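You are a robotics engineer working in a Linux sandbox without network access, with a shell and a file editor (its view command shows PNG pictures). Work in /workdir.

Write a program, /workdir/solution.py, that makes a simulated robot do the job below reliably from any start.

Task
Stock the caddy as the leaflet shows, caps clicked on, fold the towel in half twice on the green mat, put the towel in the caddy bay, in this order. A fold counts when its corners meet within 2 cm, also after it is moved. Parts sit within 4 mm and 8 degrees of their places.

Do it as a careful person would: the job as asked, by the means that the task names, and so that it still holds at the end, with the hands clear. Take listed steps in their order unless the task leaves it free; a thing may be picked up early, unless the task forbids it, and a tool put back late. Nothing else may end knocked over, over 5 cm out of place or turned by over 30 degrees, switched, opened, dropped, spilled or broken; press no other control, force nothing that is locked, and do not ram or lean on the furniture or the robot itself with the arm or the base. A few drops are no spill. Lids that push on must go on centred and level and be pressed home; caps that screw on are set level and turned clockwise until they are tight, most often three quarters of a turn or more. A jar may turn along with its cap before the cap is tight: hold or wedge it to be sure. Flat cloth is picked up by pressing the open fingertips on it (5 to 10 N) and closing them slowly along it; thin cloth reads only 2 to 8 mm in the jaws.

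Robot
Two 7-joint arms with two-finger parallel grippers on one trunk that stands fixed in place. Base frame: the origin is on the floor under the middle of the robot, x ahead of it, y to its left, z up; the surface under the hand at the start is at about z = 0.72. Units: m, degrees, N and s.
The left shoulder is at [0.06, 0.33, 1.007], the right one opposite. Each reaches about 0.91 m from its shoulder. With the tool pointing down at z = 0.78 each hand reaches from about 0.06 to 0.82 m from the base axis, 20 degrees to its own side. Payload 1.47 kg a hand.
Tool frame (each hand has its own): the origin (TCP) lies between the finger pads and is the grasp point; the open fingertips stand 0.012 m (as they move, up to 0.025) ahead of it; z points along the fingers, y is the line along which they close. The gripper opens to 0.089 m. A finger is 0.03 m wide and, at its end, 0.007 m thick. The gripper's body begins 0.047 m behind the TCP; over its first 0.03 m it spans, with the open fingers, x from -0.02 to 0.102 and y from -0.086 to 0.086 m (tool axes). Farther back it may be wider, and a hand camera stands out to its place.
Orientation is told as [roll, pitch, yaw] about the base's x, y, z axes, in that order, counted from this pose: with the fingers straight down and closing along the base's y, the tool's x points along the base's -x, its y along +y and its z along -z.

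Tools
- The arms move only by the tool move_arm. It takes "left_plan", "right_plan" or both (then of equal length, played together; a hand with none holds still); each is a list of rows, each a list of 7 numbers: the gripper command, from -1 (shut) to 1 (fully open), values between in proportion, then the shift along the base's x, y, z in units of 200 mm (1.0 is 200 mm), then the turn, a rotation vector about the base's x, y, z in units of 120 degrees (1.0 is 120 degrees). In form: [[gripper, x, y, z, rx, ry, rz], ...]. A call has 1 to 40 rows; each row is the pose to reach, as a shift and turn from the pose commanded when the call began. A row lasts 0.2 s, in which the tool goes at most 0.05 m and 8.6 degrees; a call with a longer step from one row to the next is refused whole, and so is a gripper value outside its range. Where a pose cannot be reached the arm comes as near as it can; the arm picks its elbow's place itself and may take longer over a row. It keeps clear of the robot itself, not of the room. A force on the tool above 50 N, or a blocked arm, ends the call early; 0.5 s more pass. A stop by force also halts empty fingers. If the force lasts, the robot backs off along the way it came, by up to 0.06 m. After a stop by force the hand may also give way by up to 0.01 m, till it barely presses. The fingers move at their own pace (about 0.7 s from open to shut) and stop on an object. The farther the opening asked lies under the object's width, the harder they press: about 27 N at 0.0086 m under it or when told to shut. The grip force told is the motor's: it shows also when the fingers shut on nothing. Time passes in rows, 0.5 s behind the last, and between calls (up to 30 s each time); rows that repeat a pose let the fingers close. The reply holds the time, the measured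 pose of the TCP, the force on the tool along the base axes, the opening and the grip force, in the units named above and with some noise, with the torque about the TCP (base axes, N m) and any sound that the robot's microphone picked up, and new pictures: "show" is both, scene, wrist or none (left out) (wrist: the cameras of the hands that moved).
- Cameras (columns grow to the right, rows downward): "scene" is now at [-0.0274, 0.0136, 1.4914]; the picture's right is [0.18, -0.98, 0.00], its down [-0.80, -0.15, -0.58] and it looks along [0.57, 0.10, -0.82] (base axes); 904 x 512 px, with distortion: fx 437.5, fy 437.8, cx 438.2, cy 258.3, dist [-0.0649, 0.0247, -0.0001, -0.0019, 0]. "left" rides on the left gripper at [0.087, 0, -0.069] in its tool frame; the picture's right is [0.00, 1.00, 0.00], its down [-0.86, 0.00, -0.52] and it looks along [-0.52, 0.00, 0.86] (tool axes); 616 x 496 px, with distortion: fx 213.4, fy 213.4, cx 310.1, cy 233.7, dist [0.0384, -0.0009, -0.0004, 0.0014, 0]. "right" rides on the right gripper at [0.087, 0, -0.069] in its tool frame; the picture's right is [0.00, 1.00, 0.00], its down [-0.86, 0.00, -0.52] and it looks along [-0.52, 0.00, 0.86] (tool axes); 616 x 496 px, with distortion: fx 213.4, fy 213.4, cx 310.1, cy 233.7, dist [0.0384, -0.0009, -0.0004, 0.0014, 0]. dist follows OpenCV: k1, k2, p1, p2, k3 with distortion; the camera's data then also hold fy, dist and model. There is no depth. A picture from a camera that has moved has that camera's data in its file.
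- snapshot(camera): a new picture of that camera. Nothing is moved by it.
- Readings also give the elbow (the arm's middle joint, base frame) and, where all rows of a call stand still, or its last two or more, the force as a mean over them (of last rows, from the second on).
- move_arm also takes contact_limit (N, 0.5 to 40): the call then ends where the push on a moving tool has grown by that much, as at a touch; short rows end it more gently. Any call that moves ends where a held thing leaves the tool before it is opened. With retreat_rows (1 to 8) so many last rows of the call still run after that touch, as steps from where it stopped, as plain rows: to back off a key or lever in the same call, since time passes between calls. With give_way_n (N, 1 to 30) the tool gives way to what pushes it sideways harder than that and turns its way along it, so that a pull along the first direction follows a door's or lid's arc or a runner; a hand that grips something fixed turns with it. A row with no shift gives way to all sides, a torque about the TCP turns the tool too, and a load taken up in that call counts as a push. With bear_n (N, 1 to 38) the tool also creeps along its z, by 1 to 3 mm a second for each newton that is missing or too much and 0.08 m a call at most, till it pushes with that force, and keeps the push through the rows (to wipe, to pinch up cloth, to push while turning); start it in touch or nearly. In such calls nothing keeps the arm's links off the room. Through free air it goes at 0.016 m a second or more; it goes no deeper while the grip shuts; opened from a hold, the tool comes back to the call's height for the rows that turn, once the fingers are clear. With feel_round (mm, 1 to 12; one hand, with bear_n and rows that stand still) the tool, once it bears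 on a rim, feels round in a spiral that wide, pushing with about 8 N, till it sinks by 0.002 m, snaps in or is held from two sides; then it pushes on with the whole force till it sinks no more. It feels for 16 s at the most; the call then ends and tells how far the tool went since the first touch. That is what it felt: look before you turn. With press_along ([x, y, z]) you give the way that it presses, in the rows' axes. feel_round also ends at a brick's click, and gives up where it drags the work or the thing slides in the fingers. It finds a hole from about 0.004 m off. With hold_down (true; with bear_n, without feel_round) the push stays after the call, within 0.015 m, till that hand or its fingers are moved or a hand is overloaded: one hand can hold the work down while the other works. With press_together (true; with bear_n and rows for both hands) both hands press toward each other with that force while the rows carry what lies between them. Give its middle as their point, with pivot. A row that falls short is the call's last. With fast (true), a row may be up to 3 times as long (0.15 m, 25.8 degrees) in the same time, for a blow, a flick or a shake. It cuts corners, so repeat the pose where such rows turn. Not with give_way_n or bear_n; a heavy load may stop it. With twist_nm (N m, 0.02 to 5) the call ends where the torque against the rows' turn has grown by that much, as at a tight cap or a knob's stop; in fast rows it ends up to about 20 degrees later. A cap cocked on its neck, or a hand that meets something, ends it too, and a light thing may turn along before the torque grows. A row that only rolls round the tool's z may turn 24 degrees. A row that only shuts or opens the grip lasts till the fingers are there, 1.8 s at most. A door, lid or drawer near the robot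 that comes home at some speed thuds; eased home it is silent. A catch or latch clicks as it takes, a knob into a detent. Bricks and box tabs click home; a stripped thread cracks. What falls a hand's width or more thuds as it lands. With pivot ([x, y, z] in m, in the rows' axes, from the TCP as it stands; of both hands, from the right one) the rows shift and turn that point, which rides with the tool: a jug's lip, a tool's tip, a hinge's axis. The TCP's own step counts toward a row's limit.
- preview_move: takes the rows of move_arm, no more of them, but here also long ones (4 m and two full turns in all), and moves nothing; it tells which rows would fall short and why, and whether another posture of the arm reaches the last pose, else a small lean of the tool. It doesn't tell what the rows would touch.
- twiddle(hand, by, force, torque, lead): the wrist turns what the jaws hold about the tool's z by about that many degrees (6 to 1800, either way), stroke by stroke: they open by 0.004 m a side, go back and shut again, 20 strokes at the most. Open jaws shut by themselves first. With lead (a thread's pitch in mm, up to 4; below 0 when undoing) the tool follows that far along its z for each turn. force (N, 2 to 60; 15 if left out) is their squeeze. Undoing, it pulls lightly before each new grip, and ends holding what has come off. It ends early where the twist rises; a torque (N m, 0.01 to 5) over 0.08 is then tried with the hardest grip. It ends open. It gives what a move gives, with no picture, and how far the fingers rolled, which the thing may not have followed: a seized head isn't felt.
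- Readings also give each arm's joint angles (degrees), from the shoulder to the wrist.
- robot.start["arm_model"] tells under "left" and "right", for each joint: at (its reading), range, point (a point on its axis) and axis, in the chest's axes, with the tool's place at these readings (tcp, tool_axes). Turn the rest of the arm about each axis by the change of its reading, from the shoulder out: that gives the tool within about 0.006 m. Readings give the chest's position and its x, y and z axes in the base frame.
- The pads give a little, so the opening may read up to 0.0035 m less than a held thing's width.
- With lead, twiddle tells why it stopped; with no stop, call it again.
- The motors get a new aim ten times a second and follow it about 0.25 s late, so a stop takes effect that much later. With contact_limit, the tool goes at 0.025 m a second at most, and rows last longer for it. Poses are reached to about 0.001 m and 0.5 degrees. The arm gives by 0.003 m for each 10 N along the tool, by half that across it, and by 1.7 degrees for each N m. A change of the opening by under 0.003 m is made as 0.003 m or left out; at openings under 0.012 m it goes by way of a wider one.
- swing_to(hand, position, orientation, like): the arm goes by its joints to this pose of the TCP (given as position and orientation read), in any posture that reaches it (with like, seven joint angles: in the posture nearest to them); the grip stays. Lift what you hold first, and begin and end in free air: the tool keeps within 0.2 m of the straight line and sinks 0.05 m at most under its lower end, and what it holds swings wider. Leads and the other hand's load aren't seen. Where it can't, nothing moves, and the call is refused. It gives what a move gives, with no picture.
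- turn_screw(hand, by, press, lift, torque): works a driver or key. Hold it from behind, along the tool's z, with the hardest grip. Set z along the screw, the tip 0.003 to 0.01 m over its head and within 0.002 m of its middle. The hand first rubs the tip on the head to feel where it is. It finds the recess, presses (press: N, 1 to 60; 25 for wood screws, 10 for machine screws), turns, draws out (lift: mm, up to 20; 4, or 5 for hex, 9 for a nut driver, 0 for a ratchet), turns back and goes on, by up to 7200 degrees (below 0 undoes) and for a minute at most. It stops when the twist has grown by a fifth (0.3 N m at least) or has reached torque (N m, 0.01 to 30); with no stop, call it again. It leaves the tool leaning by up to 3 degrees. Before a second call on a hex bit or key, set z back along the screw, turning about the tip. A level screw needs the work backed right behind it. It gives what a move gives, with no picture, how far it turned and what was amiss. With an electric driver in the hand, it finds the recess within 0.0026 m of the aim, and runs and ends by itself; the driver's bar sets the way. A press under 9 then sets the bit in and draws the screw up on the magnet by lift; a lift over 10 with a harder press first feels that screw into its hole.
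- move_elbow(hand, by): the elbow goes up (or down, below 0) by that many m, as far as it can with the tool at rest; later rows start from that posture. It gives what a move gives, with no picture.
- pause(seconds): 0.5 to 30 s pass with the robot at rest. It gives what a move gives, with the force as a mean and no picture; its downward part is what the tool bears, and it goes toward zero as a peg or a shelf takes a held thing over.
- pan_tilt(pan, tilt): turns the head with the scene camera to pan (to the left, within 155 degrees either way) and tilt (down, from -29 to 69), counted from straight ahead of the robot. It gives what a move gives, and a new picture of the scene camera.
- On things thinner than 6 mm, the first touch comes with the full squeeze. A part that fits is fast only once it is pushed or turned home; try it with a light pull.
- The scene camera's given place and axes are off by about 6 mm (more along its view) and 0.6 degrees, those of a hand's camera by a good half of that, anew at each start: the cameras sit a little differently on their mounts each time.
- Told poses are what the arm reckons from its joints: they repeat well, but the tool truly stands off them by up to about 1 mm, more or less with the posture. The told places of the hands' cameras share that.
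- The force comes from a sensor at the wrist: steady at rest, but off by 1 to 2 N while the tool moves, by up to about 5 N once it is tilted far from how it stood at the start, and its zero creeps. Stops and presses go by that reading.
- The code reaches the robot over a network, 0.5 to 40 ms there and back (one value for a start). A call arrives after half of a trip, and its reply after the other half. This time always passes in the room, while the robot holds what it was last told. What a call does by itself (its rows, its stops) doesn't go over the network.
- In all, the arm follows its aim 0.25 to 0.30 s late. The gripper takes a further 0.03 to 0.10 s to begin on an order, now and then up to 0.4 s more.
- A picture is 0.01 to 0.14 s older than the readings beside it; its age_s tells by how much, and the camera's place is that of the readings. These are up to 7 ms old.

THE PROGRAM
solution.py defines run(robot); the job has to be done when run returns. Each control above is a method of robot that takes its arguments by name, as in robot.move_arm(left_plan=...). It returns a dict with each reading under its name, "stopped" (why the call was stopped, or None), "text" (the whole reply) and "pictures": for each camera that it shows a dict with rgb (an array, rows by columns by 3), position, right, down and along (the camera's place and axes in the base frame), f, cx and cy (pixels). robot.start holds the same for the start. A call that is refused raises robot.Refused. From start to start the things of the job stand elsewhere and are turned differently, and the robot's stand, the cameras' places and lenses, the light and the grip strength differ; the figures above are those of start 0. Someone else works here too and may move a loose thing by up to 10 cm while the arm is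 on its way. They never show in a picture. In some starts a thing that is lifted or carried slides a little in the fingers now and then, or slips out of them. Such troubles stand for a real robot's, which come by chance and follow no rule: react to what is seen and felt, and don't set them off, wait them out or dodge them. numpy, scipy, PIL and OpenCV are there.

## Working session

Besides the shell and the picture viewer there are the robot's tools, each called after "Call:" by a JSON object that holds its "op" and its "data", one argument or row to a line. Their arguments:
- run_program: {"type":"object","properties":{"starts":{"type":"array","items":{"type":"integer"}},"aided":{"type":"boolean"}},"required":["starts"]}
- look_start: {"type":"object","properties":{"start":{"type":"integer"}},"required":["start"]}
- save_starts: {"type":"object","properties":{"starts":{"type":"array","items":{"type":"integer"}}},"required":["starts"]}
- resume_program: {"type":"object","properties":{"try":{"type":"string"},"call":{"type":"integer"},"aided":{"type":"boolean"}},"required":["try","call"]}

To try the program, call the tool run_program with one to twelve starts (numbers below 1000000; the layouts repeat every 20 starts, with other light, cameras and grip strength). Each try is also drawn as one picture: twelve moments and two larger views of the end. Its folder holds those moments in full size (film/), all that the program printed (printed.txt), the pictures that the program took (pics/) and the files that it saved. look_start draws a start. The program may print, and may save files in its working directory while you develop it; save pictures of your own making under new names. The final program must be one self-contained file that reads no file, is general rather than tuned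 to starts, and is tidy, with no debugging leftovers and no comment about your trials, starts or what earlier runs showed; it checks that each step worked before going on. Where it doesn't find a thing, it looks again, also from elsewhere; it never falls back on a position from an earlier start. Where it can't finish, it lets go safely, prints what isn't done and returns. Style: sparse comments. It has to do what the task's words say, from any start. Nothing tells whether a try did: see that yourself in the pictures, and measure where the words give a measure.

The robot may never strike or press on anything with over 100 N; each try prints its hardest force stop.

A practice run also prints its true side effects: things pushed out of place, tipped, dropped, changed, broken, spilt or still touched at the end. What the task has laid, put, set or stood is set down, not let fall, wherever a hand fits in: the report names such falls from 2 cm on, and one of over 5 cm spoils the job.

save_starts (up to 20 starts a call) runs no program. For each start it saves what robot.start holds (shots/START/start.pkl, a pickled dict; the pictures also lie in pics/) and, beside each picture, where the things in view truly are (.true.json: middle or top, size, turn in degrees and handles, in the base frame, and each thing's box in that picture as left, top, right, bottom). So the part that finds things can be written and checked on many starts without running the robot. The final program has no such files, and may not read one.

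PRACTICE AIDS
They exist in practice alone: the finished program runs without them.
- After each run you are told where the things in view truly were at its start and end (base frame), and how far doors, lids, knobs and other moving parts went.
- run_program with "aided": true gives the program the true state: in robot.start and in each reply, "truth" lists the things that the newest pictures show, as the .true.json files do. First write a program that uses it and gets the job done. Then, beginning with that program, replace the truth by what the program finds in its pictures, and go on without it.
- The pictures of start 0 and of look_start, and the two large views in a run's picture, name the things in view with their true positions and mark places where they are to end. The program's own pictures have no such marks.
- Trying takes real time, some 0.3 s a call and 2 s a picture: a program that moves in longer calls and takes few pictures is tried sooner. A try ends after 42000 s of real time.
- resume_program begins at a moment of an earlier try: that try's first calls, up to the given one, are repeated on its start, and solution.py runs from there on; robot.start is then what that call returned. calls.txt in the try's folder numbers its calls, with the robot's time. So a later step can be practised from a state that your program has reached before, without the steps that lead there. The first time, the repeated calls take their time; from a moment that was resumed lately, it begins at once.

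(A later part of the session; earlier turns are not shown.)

```bash
cd /workdir; wc -l src/*.py dev/*.py; cat src/00_head.py src/10_motion.py
```

```text
    67 src/00_head.py
   185 src/10_motion.py
   140 src/20_caddy.py
   305 src/30_parts.py
    95 src/35_grips.py
   164 src/40_mat.py
    71 src/50_cloth.py
   352 src/60_towel.py
   417 src/70_stock.py
   102 dev/base.py
    25 dev/cl.py
    24 dev/clr.py
    29 dev/common.py
   111 dev/dbg.py
    21 dev/dry.py
    16 dev/e1.py
     9 dev/e10.py
    25 dev/e11.py
    43 dev/e12.py
    37 dev/e13.py
    17 dev/e14.py
    26 dev/e15.py
    26 dev/e16.py
    22 dev/e17.py
     5 dev/e18.py
    66 dev/e19.py
    32 dev/e2.py
    61 dev/e20.py
    56 dev/e21.py
    79 dev/e22.py
    85 dev/e23.py
    15 dev/e3.py
    31 dev/e30.py
    15 dev/e31.py
    71 dev/e32.py
    51 dev/e35.py
    65 dev/e36.py
    71 dev/e37.py
    18 dev/e38.py
    15 dev/e39.py
    21 dev/e4.py
    27 dev/e41.py
    40 dev/e5.py
    51 dev/e6.py
    45 dev/e7.py
    33 dev/e8.py
     8 dev/e9.py
    88 dev/f2.py
    52 dev/f3.py
    16 dev/first.py
   107 dev/harness.py
    46 dev/hem.py
    29 dev/kin.py
    15 dev/layouts.py
    23 dev/lib.py
    30 dev/mock.py
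    19 dev/mock2.py
    21 dev/mock3.py
    10 dev/ortho.py
    26 dev/res.py
    18 dev/sheet.py
    16 dev/steps.py
    11 dev/t2.py
    22 dev/t3.py
    27 dev/t35.py
    10 dev/t35b.py
    21 dev/t35c.py
    18 dev/t35d.py
    33 dev/t36.py
    17 dev/t36b.py
    16 dev/t37.py
    19 dev/t_apex.py
    34 dev/t_bay.py
    36 dev/t_bay2.py
    17 dev/t_caddy.py
    12 dev/t_caps.py
    22 dev/t_held.py
    18 dev/t_inv.py
    12 dev/t_inv2.py
    27 dev/t_low.py
    20 dev/t_parts.py
    33 dev/t_plan.py
     8 dev/t_quad.py
    18 dev/t_room.py
    24 dev/t_seam.py
    28 dev/t_seam2.py
    13 dev/tsheet.py
    10 dev/util.py
  4332 total
"""Stock the cleaning caddy, fold the towel twice on the mat and lay it in the caddy's bay."""
import functools
import itertools
import math

import cv2
import numpy as np
from scipy import ndimage, optimize, stats
from scipy.spatial.transform import Rotation as Rot

TABLE = 0.72
MAT = TABLE + 0.002
HANDS = ('left', 'right')
SIDES = {'left': 1, 'right': -1}
FULL = 0.089
TOOL_AT_REST = np.diag([-1.0, 1.0, -1.0])
UP = np.array([0.0, 0.0, 1.0])


class Failed(Exception):
    """The job can't be finished."""


class Missed(Exception):
    """A step went wrong, but can be tried again after a fresh look."""


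def unit(v):
    return np.asarray(v, float) / max(np.linalg.norm(v), 1e-12)


def at(xy, z):
    return np.array([xy[0], xy[1], z], float)


def heading(v):
    return math.degrees(math.atan2(v[1], v[0]))


def toward(angle):
    return np.array([math.cos(math.radians(angle)), math.sin(math.radians(angle))])


def wrap(angle):
    return (angle + 180) % 360 - 180


def turn2(angle):
    c, s = toward(angle)
    return np.array([[c, -s], [s, c]])


def attitude(yaw, pitch=0.0):
    return Rot.from_euler('xyz', [0, pitch, yaw], degrees=True)


def lean(tilt, direction):
    """Rotation that swings the fingers by tilt degrees toward a compass direction."""
    return Rot.from_rotvec(at(toward(direction - 90), 0) * math.radians(tilt))


def split(rot):
    """A hand's rotation as a lean (rotation vector) and a yaw."""
    axis = rot.apply(UP)
    tilt = unit(np.cross(UP, axis)) * math.acos(np.clip(axis[2], -1, 1))
    return tilt, math.degrees((Rot.from_rotvec(-tilt) * rot).as_rotvec()[2])


# ---------------------------------------------------------------- cameras and arms

class View:
    """A picture with its camera; fix is the mounting error (shift, rotation vector), gap the hand's opening."""

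    def __init__(self, picture, fix=np.zeros(6), gap=None):
        self.picture, self.fix, self.gap = picture, fix, gap
        self.rgb = picture['rgb']
        axes = np.array([picture['right'], picture['down'], picture['along']], float)
        self.pos = np.array(picture['position'], float) + fix[:3] @ axes
        self.axes = Rot.from_rotvec(fix[3:]).as_matrix() @ axes
        self.f = np.array([picture['f'], picture.get('fy', picture['f'])], float)
        self.centre = np.array([picture['cx'], picture['cy']], float)
        self.dist = np.array(picture.get('dist', np.zeros(5)), float)

    def with_fix(self, fix):
        return View(self.picture, fix, self.gap)

    def project(self, points):
        q = (np.asarray(points, float) - self.pos) @ self.axes.T
        depth = np.maximum(q[..., 2], 1e-6)
        x, y = np.clip(q[..., 0] / depth, -2.2, 2.2), np.clip(q[..., 1] / depth, -2.2, 2.2)
        k1, k2, p1, p2, k3 = self.dist
        r2 = x * x + y * y
        gain = 1 + r2 * (k1 + r2 * (k2 + r2 * k3))
        return np.stack([x * gain + 2 * p1 * x * y + p2 * (r2 + 2 * x * x),
                         y * gain + 2 * p2 * x * y + p1 * (r2 + 2 * y * y)], -1) * self.f + self.centre

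    def rays(self, pixels):
        pixels = np.asarray(pixels, float)
        lens = np.array([[self.f[0], 0, self.centre[0]], [0, self.f[1], self.centre[1]], [0, 0, 1]])
        flat = cv2.undistortPointsIter(pixels.reshape(-1, 1, 2), lens, self.dist, None, None, (3, 20, 1e-9))
        rays = np.c_[flat.reshape(-1, 2), np.ones(len(flat))] @ self.axes
        return (rays / np.linalg.norm(rays, axis=1)[:, None]).reshape(pixels.shape[:-1] + (3,))

    def on_level(self, pixels, z):
        rays = self.rays(pixels)
        return self.pos + rays * ((z - self.pos[2]) / rays[..., 2])[..., None]

    def sample(self, image, points, outside=0):
        uv = self.project(points).astype(np.float32)
        grid = uv.reshape(-1, uv.shape[-2], 2)
        values = cv2.remap(image, grid, None, cv2.INTER_LINEAR, borderValue=(outside,) * 4)
        return values.reshape(uv.shape[:-1] + image.shape[2:])


class Chain:
    """Kinematics of one arm."""

    def __init__(self, model, chest):
        self.at = np.radians(model['at'])
        self.low, self.high = np.radians(model['range']).T
        self.points = np.array(model['point']) + chest
        self.axes = np.array([unit(a) for a in model['axis']])
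        self.skews = np.array([np.cross(np.eye(3), a) for a in self.axes])
        self.tcp = np.array(model['tcp']) + chest
        self.tool = Rot.from_matrix(np.array(model['tool_axes']).T).as_matrix()
        self.shoulder = self.points[0]
        self.side = np.sign(self.shoulder[1])

    def forward(self, joints):
        rot, shift, points, axes = np.eye(3), np.zeros(3), [], []
        for axis, skew, point, angle in zip(self.axes, self.skews, self.points, joints - self.at):
            points.append(rot @ point + shift)
            axes.append(rot @ axis)
            step = np.eye(3) + math.sin(angle) * skew + (1 - math.cos(angle)) * skew @ skew
            shift = shift + rot @ (point - step @ point)
            rot = rot @ step
        return rot @ self.tcp + shift, rot @ self.tool, np.array(points), np.array(axes)

    def wrist(self, pos, rot):
        return pos + rot.apply([0, 0, 0.245])

    def twist(self, pos, rot):
        """Rough angle of the last joint with the elbow up."""
        return wrap(180 + self.side * (split(rot)[1] - heading(self.wrist(pos, rot) - self.shoulder)))

    def posture(self, pos, rot, elbow=0.0, bent=30.0):
        """Joint angles for a pose with joint 3 held at elbow degrees, or None."""
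        first = -self.side * heading(self.wrist(pos, rot) - self.shoulder)
        joints = np.radians([first - 0.8 * elbow, 30, elbow, 85, 0, 60, self.twist(pos, rot)])
        aim, free = rot.as_matrix() @ TOOL_AT_REST, [0, 1, 3, 4, 5, 6]
        for _ in range(30):
            tcp, tool, points, axes = self.forward(joints)
            error = np.r_[pos - tcp, 0.3 * cv2.Rodrigues(aim @ tool.T)[0].ravel()]
            if np.linalg.norm(error) < 3e-4:
                joints = np.degrees(joints)
                joints[6] = wrap(joints[6])
                inside = np.all((joints > np.degrees(self.low) + 6) & (joints < np.degrees(self.high) - 6))
                return joints if inside and joints[3] > bent else None
            jacobian = np.c_[np.cross(axes, tcp - points), 0.3 * axes].T[:, free]
            step = jacobian.T @ np.linalg.solve(jacobian @ jacobian.T + 1e-4 * np.eye(6), error)
            joints[free] += step * min(1, 0.5 / np.abs(step).max())
        return None


class Arms:
    """Absolute moves on top of the robot's relative rows."""

    def __init__(self, robot):
        self.robot = robot
        self.reply = robot.start
        chest = np.array(self.reply['chest position'])
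        self.chain = {h: Chain(robot.start['arm_model'][h], chest) for h in HANDS}
        self.gap = {h: FULL for h in HANDS}
        self.aim = {h: self.pose(h) for h in HANDS}
        self.fix = {name: np.zeros(6) for name in (*HANDS, 'scene')}
        self.short = False
        self.snaps = 0

    def pose(self, hand):
        return (np.array(self.reply[hand + '_position'], float),
                Rot.from_euler('xyz', self.reply[hand + '_orientation'], degrees=True))

    def force(self, hand):
        return np.array(self.reply[hand + '_force'], float)

    def opening(self, hand):
        return self.reply[hand + '_opening']

    def look(self, camera):
        picture = self.robot.snapshot(camera=camera)['pictures'][camera]
        return View(picture, self.fix[camera], self.opening(camera) if camera in HANDS else None)

    def line(self, hand, pos=None, rot=None, gap=None, step=0.045, count=None, start=None):
        """Rows (position, rotation, gap) along a straight line, turning the way the wrist can."""
        pos0, rot0 = start[:2] if start else self.aim[hand]
        pos = pos0 if pos is None else np.array(pos, float)
        rot = rot0 if rot is None else rot
        gap = (start[2] if start else self.gap[hand]) if gap is None else gap
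        (tilt0, yaw0), (tilt, yaw) = split(rot0), split(rot)
        chain = self.chain[hand]
        wanted = chain.side * (chain.twist(pos, rot) - chain.twist(pos0, rot0))
        turn = wrap(yaw - yaw0)
        if abs(turn) > 5:
            turn = wanted + wrap(turn - wanted)
        angle = math.hypot(turn, math.degrees(np.linalg.norm(tilt - tilt0)))
        count = max(count or 1, math.ceil(np.linalg.norm(pos - pos0) / step), math.ceil(angle / 7.5))
        return [(pos0 + (pos - pos0) * t, Rot.from_rotvec(tilt0 + (tilt - tilt0) * t) * attitude(yaw0 + turn * t), gap)
                for t in np.arange(1, count + 1) / count]

    def play(self, ways, **options):
        """Run the rows of one or both hands; True if all of them ran."""
        count = max(len(way) for way in ways.values())
        ways = {h: list(way) + [way[-1]] * (count - len(way)) for h, way in ways.items()}
        first = 0
        while first < count:
            plans = {h: [[min(1.0, 2 * gap / FULL - 1), *((pos - self.aim[h][0]) / 0.2),
                          *(np.degrees((rot * self.aim[h][1].inv()).as_rotvec()) / 120)]
                         for pos, rot, gap in way[first:first + 40]] for h, way in ways.items()}
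            size = min(next((i for i, row in enumerate(plan) if np.linalg.norm(row[4:]) > 1.4), len(plan))
                       for plan in plans.values())
            self.reply = self.robot.move_arm(
                **{h + '_plan': np.array(plan[:size]).tolist() for h, plan in plans.items()}, **options)
            first += size
            self.short = 'out of reach' in self.reply['text']
            self.snaps += 'snap' in self.reply['text'] or 'click' in self.reply['text']
            astray = self.short or bool(self.reply['stopped'])
            for h, way in ways.items():
                pos, rot, self.gap[h] = way[first - 1]
                drifted = np.linalg.norm(self.force(h)) < 2 and np.linalg.norm(self.pose(h)[0] - pos) > 0.002
                self.aim[h] = self.pose(h) if astray or drifted or 'bear_n' in options else (pos, rot)
            if astray:
                return False
        return True

    def move(self, hand, pos=None, rot=None, gap=None, step=0.045, count=None, **options):
        return self.play({hand: self.line(hand, pos, rot, gap, step, count)}, **options)

    def swing(self, hand, pos, rot):
        """Go by the joints to a pose in free air, in a known posture."""
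        postures = (self.chain[hand].posture(pos, rot, elbow) for elbow in (0, -20, 20))
        joints = next((joints for joints in postures if joints is not None), None)
        if joints is None:
            return False
        try:
            self.reply = self.robot.swing_to(hand=hand, position=[float(v) for v in pos], like=joints.tolist(),
                                             orientation=rot.as_euler('xyz', degrees=True).tolist())
        except self.robot.Refused:
            return False
        arrived = np.linalg.norm(self.pose(hand)[0] - pos) < 0.004 and not self.reply['stopped']
        self.aim[hand] = (np.array(pos, float), rot) if arrived else self.pose(hand)
        return arrived
```

```bash
cd /workdir; cat src/40_mat.py src/50_cloth.py
```

```text
# ---------------------------------------------------------------- the mat and the towel in pictures

class Mat:
    def __init__(self, x, y, yaw, depth, width):
        self.xy, self.yaw, self.half = np.array([x, y], float), float(yaw), np.array([depth, width]) / 2

    def world(self, uv):
        return self.xy + np.asarray(uv, float) @ turn2(self.yaw).T

    def local(self, xy):
        return (np.asarray(xy, float) - self.xy) @ turn2(self.yaw)


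def channels(view):
    return cv2.split(cv2.GaussianBlur(view.rgb.astype(np.float32), (0, 0), 0.7) + 1)


def green_map(view):
    r, g, b = channels(view)
    return ramp(g / r, 1.15, 1.3) * ramp(g / b, 0.9, 1.0) * ramp(g, 15, 25)


def yellow_map(view):
    r, g, b = channels(view)
    return ramp(b / np.minimum(r, g), 0.62, 0.42) * ramp(g / r, 1.3, 1.15) * ramp(g / r, 0.55, 0.62) * ramp(g, 20, 30)


def largest_patch(mask):
    labels, count = ndimage.label(mask)
    return labels == 1 + np.bincount(labels.ravel(), minlength=2)[1:].argmax() if count else mask


def spot_mat(view):
    """The mat's rough place in a picture of the table, or None."""
    grid = level_grid((0.6, 0.2), (0.4, 0.6), 0.004, MAT)
    green = largest_patch(ndimage.binary_opening(view.sample(green_map(view), grid) > 0.5, iterations=3))
    if green.sum() * 0.004 ** 2 < 0.05:
        return None
    centre, size, angle = cv2.minAreaRect(grid[green][:, :2].astype(np.float32))
    quarter = round(angle / 90)
    return Mat(*centre, angle - 90 * quarter, *(size[::-1] if quarter % 2 else size))


def mat_rims(view, mat, reach):
    """Pixels on the mat's edges, each with its edge's outward normal in the mat's axes."""
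    grey, green = log_grey(view), green_map(view)
    offsets = np.linspace(-reach, reach, 25)
    pixels, normals = [], []
    for normal in np.array([(1, 0), (0, 1), (-1, 0), (0, -1)]):
        line = (normal + np.linspace(-0.95, 0.95, 40)[:, None] * normal[::-1]) * mat.half
        inner, outer = (view.sample(grey, lifted(mat.world(line[:, None] + (offsets + d)[:, None] * normal), MAT), 9)
                        for d in (-0.001, 0.001))
        offset, strength = peak_offsets(np.exp(outer) - np.exp(inner), offsets)
        rim = line + offset[:, None] * normal
        keep = (strength > 12) & (outer.max(1) < 8) & (view.sample(green, lifted(mat.world(rim - 0.006 * normal), MAT)) > 0.5)
        rim = view.project(lifted(mat.world(rim), MAT))
        keep &= in_sight(view, rim)
        pixels.append(rim[keep])
        normals.append(np.tile(normal, (keep.sum(), 1)))
    return np.vstack(pixels), np.vstack(normals)


def fit_mat(views, mat):
    """Refine the mat and the mounting errors of the cameras in views {camera: [view, ...]} together."""
    prior = np.concatenate([[*mat.xy, mat.yaw, *(2 * mat.half)], *(seen[0].fix for seen in views.values())])
    spread = np.array([0.03, 0.03, 5, 0.03, 0.03] + [0.005, 0.005, 0.005, 0.009, 0.009, 0.009] * len(views))

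    def unpack(values):
        return Mat(*values[:5]), [view.with_fix(fix) for fix, seen in zip(values[5:].reshape(-1, 6), views.values())
                                  for view in seen]

    def misfit(values, rims):
        mat, fixed = unpack(values)
        errors = [(mat.local(view.on_level(pixels, MAT)[:, :2]) * normals).sum(1) - np.abs(normals) @ mat.half
                  for view, (pixels, normals) in zip(fixed, rims) if len(pixels)]
        return np.concatenate([*errors, (values - prior) / spread * 0.001])

    state = prior
    for reach in (0.03, 0.012, 0.005, 0.003):
        mat, fixed = unpack(state)
        rims = [mat_rims(view, mat, reach) for view in fixed]
        state = optimize.least_squares(misfit, state, args=(rims,), loss='cauchy', f_scale=reach / 4, x_scale=spread,
                                       max_nfev=15).x
    return Mat(*state[:5]), dict(zip(views, state[5:].reshape(-1, 6)))


def towel_in(view, centre, half, cell, z=MAT + 0.002):
    grid = level_grid(centre, half, cell, z)
    mask = (view.sample(yellow_map(view), grid) > 0.5) & in_sight(view, view.project(grid))
    return Outline(grid[largest_patch(ndimage.binary_opening(mask))][:, :2], cell, view.pos - z * UP)


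class Outline:
    """The points of a level that the towel covers, as seen from eye (with its height over that level)."""

    def __init__(self, points, cell, eye):
        if len(points) * cell ** 2 < 2e-4:
            raise Missed('the towel is not where it was')
        self.points, self.cell, self.eye = points, cell, eye
        self.area = len(points) * cell ** 2

    def near(self, point, radius):
        return self.points[np.linalg.norm(self.points - point, axis=1) < radius]

    def angle(self, tip):
        """The angle that the cloth fills round a point."""
        return 360 * len(self.near(tip, 0.04)) * self.cell ** 2 / (math.pi * 0.04 ** 2)

    def tip(self, inward):
        """The outermost point against a compass direction, and the direction in which the cloth lies from it."""
        points = self.points
        for _ in range(2):
            depth = points @ toward(inward)
            tip = points[depth < depth.min() + 0.004].mean(0)
            tip += toward(inward) * (depth.min() - tip @ toward(inward))
            points = self.near(tip, 0.045)
            inward += np.clip(wrap(heading(points.mean(0) - tip) - inward), -20, 20) if len(points) else 0
        return tip, inward

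    def quad(self, axis, thick):
        """The figure of four straight edges that fits a towel so thick, lying roughly along a compass direction."""
        axis += (cv2.minAreaRect(self.points.astype(np.float32))[2] - axis + 45) % 90 - 45
        lines = []
        for normal in (axis + turn for turn in (0, 90, 180, 270)):
            out, along = (self.points @ turn2(normal)).T
            bins = np.linspace(*(along.min() + np.ptp(along) * np.array([0.12, 0.88])), 13)
            rim = [out[(along >= a) & (along < b)].max(initial=out.min()) for a, b in zip(bins, bins[1:])]
            slope, offset = stats.siegelslopes(rim, (bins[1:] + bins[:-1]) / 2)
            offset -= thick * max(0, offset + slope * bins[6] - self.eye[:2] @ toward(normal)) / self.eye[2]
            lines.append((*(toward(normal) - np.clip(slope, -0.5, 0.5) * toward(normal + 90)),
                          offset + (slope - np.clip(slope, -0.5, 0.5)) * bins[6]))
        return Quad(np.array([np.linalg.solve(both[:, :2], both[:, 2]) for both in np.stack([lines, np.roll(lines, -1, 0)], 1)]), self)


class Quad:
    """Corners in the order front left, back left, back right, front right; the front is along the axis."""

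    def __init__(self, corners, outline):
        self.corners, self.outline = corners, outline
        self.sides = np.linalg.norm(corners - np.roll(corners, -1, 0), axis=1)
        self.front, self.back = corners[[0, 3]], corners[[1, 2]]
        self.axis = heading(self.front.mean(0) - self.back.mean(0))

    def fits(self, lengths, widths, most_skew=0.035, most_gap=0.025):
        """Whether it is a rectangle with its sides in these ranges, filled to its corners."""
        skew = np.ptp(np.linalg.norm(self.corners[:2] - self.corners[2:], axis=1))
        gaps = [np.linalg.norm(self.outline.points - corner, axis=1).min() for corner in self.corners]
        filled = self.outline.area / max(cv2.contourArea(self.corners.astype(np.float32)), 1e-6)
        log('   quad', self.corners.round(3).tolist(), 'sides', self.sides.round(3), 'skew %.3f' % skew, 'gaps', np.round(gaps, 3), 'filled %.3f' % filled)
        return (all(low < side < high for side, (low, high) in zip(self.sides, (lengths, widths) * 2))
                and skew < most_skew and max(gaps) < most_gap and abs(filled - 1.02) < 0.08)


def seam(view, centre, direction):
    """How plainly an edge that lies on more cloth runs in about a compass direction near a point."""
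    grey, yellow, best = np.log(view.rgb[..., :2].astype(np.float32).mean(2) + 6), yellow_map(view), 0.0
    for angle in direction + np.arange(-18, 19, 2):
        grid = lifted(centre + level_grid((0, 0), 0.11, 0.0015, 0)[..., :2] @ turn2(angle).T, MAT + 0.003)
        inside = ndimage.minimum_filter(view.sample(yellow, grid) > 0.5, (41, 11), mode='constant')
        shade = ndimage.uniform_filter1d(view.sample(grey, grid), 41, axis=0)
        best = max(best, (np.minimum(np.roll(shade, 2, 1), np.roll(shade, -2, 1)) - shade)[inside].max(initial=0))
    return best


# ---------------------------------------------------------------- fingertip moves

TIP = 0.025
FINGER = 0.015


def gentle(poses):
    return all(np.linalg.norm(b[0] - a[0]) < 0.048 and (b[1] * a[1].inv()).magnitude() < math.radians(8.2)
               for a, b in zip(poses, poses[1:]))


class Hands:
    """Moves of the fingertips. A stance is (tip, nose, pitch, roll): the compass direction of the hand's camera
    side, how far the fingers point that way, and how far to the left of it. The hands lean further where their
    reach needs it."""

    def __init__(self, arms):
        self.arms = arms
        self.bearing, self.parked = {}, set()

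    def tip(self, hand):
        pos, rot = self.arms.aim[hand]
        return pos - rot.apply(UP) * TIP

    def pose(self, hand, tip, nose, pitch, roll=0):
        rot = lean(roll, nose + 90) * attitude(nose + 180, pitch)
        return self.eased(hand, tip + rot.apply(UP) * TIP, rot)

    def eased(self, hand, pos, rot):
        tip = pos - rot.apply(UP) * TIP
        home, axis = self.arms.chain[hand].shoulder - tip, rot.apply(UP)
        far = np.linalg.norm(home)
        least, most = np.arccos(np.clip((far ** 2 + 0.27 ** 2 - np.array([0.3, 0.695]) ** 2) / (2 * far * 0.27), -1, 0.97))
        angle = math.acos(axis @ home / far)
        rot = Rot.from_rotvec(unit(np.cross(home, axis)) * (np.clip(angle, least, most) - angle)) * rot
        return tip + rot.apply(UP) * TIP, rot

    def enter(self, hand, tip, nose, pitch=0):
        arrived = self.arms.swing(hand, *self.pose(hand, np.array(tip, float), nose, pitch))
        if arrived:
            self.bearing[hand] = (nose, pitch, 0)
            self.parked.discard(hand)
        return arrived

    def park(self, hand):
        if hand not in self.parked and self.enter(hand, [0.3, SIDES[hand] * 0.55, 1.03], 0):
            self.parked.add(hand)
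        return hand in self.parked

    def go(self, ways, step=0.04, gap=None, **options):
        """Follow ways {hand: [stance, ...]} of equal length together; a stance may be cut short."""
        arms = self.arms
        rows = {h: [(*arms.aim[h], None)] for h in ways}
        last = {h: (self.tip(h), *self.bearing[h]) for h in ways}
        for goals in zip(*ways.values()):
            goals = {h: (np.array(goal[0], float), *goal[1:], *last[h][len(goal):]) for h, goal in zip(ways, goals)}
            least = max(math.ceil(np.linalg.norm(goals[h][0] - last[h][0]) / step - 1e-6) for h in ways) or 1
            for count in range(least, least + 60):
                legs = {h: [self.pose(h, *(a + (b - a) * t for a, b in zip(last[h], goals[h])))
                            for t in np.arange(1, count + 1) / count] for h in ways}
                if all(gentle(legs[h]) and gentle([self.pose(h, *last[h]), legs[h][0]]) for h in ways):
                    break
            for h in ways:
                if not gentle([rows[h][-1], legs[h][0]]):
                    legs[h] = arms.line(h, *legs[h][0], start=rows[h][-1]) + legs[h][1:]
                rows[h] += [(*leg[:2], arms.gap[h] if gap is None else gap) for leg in legs[h]]
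            last = goals
        self.bearing.update({h: last[h][1:] for h in ways})
        return arms.play({h: rows[h][1:] for h in ways}, **options)
```

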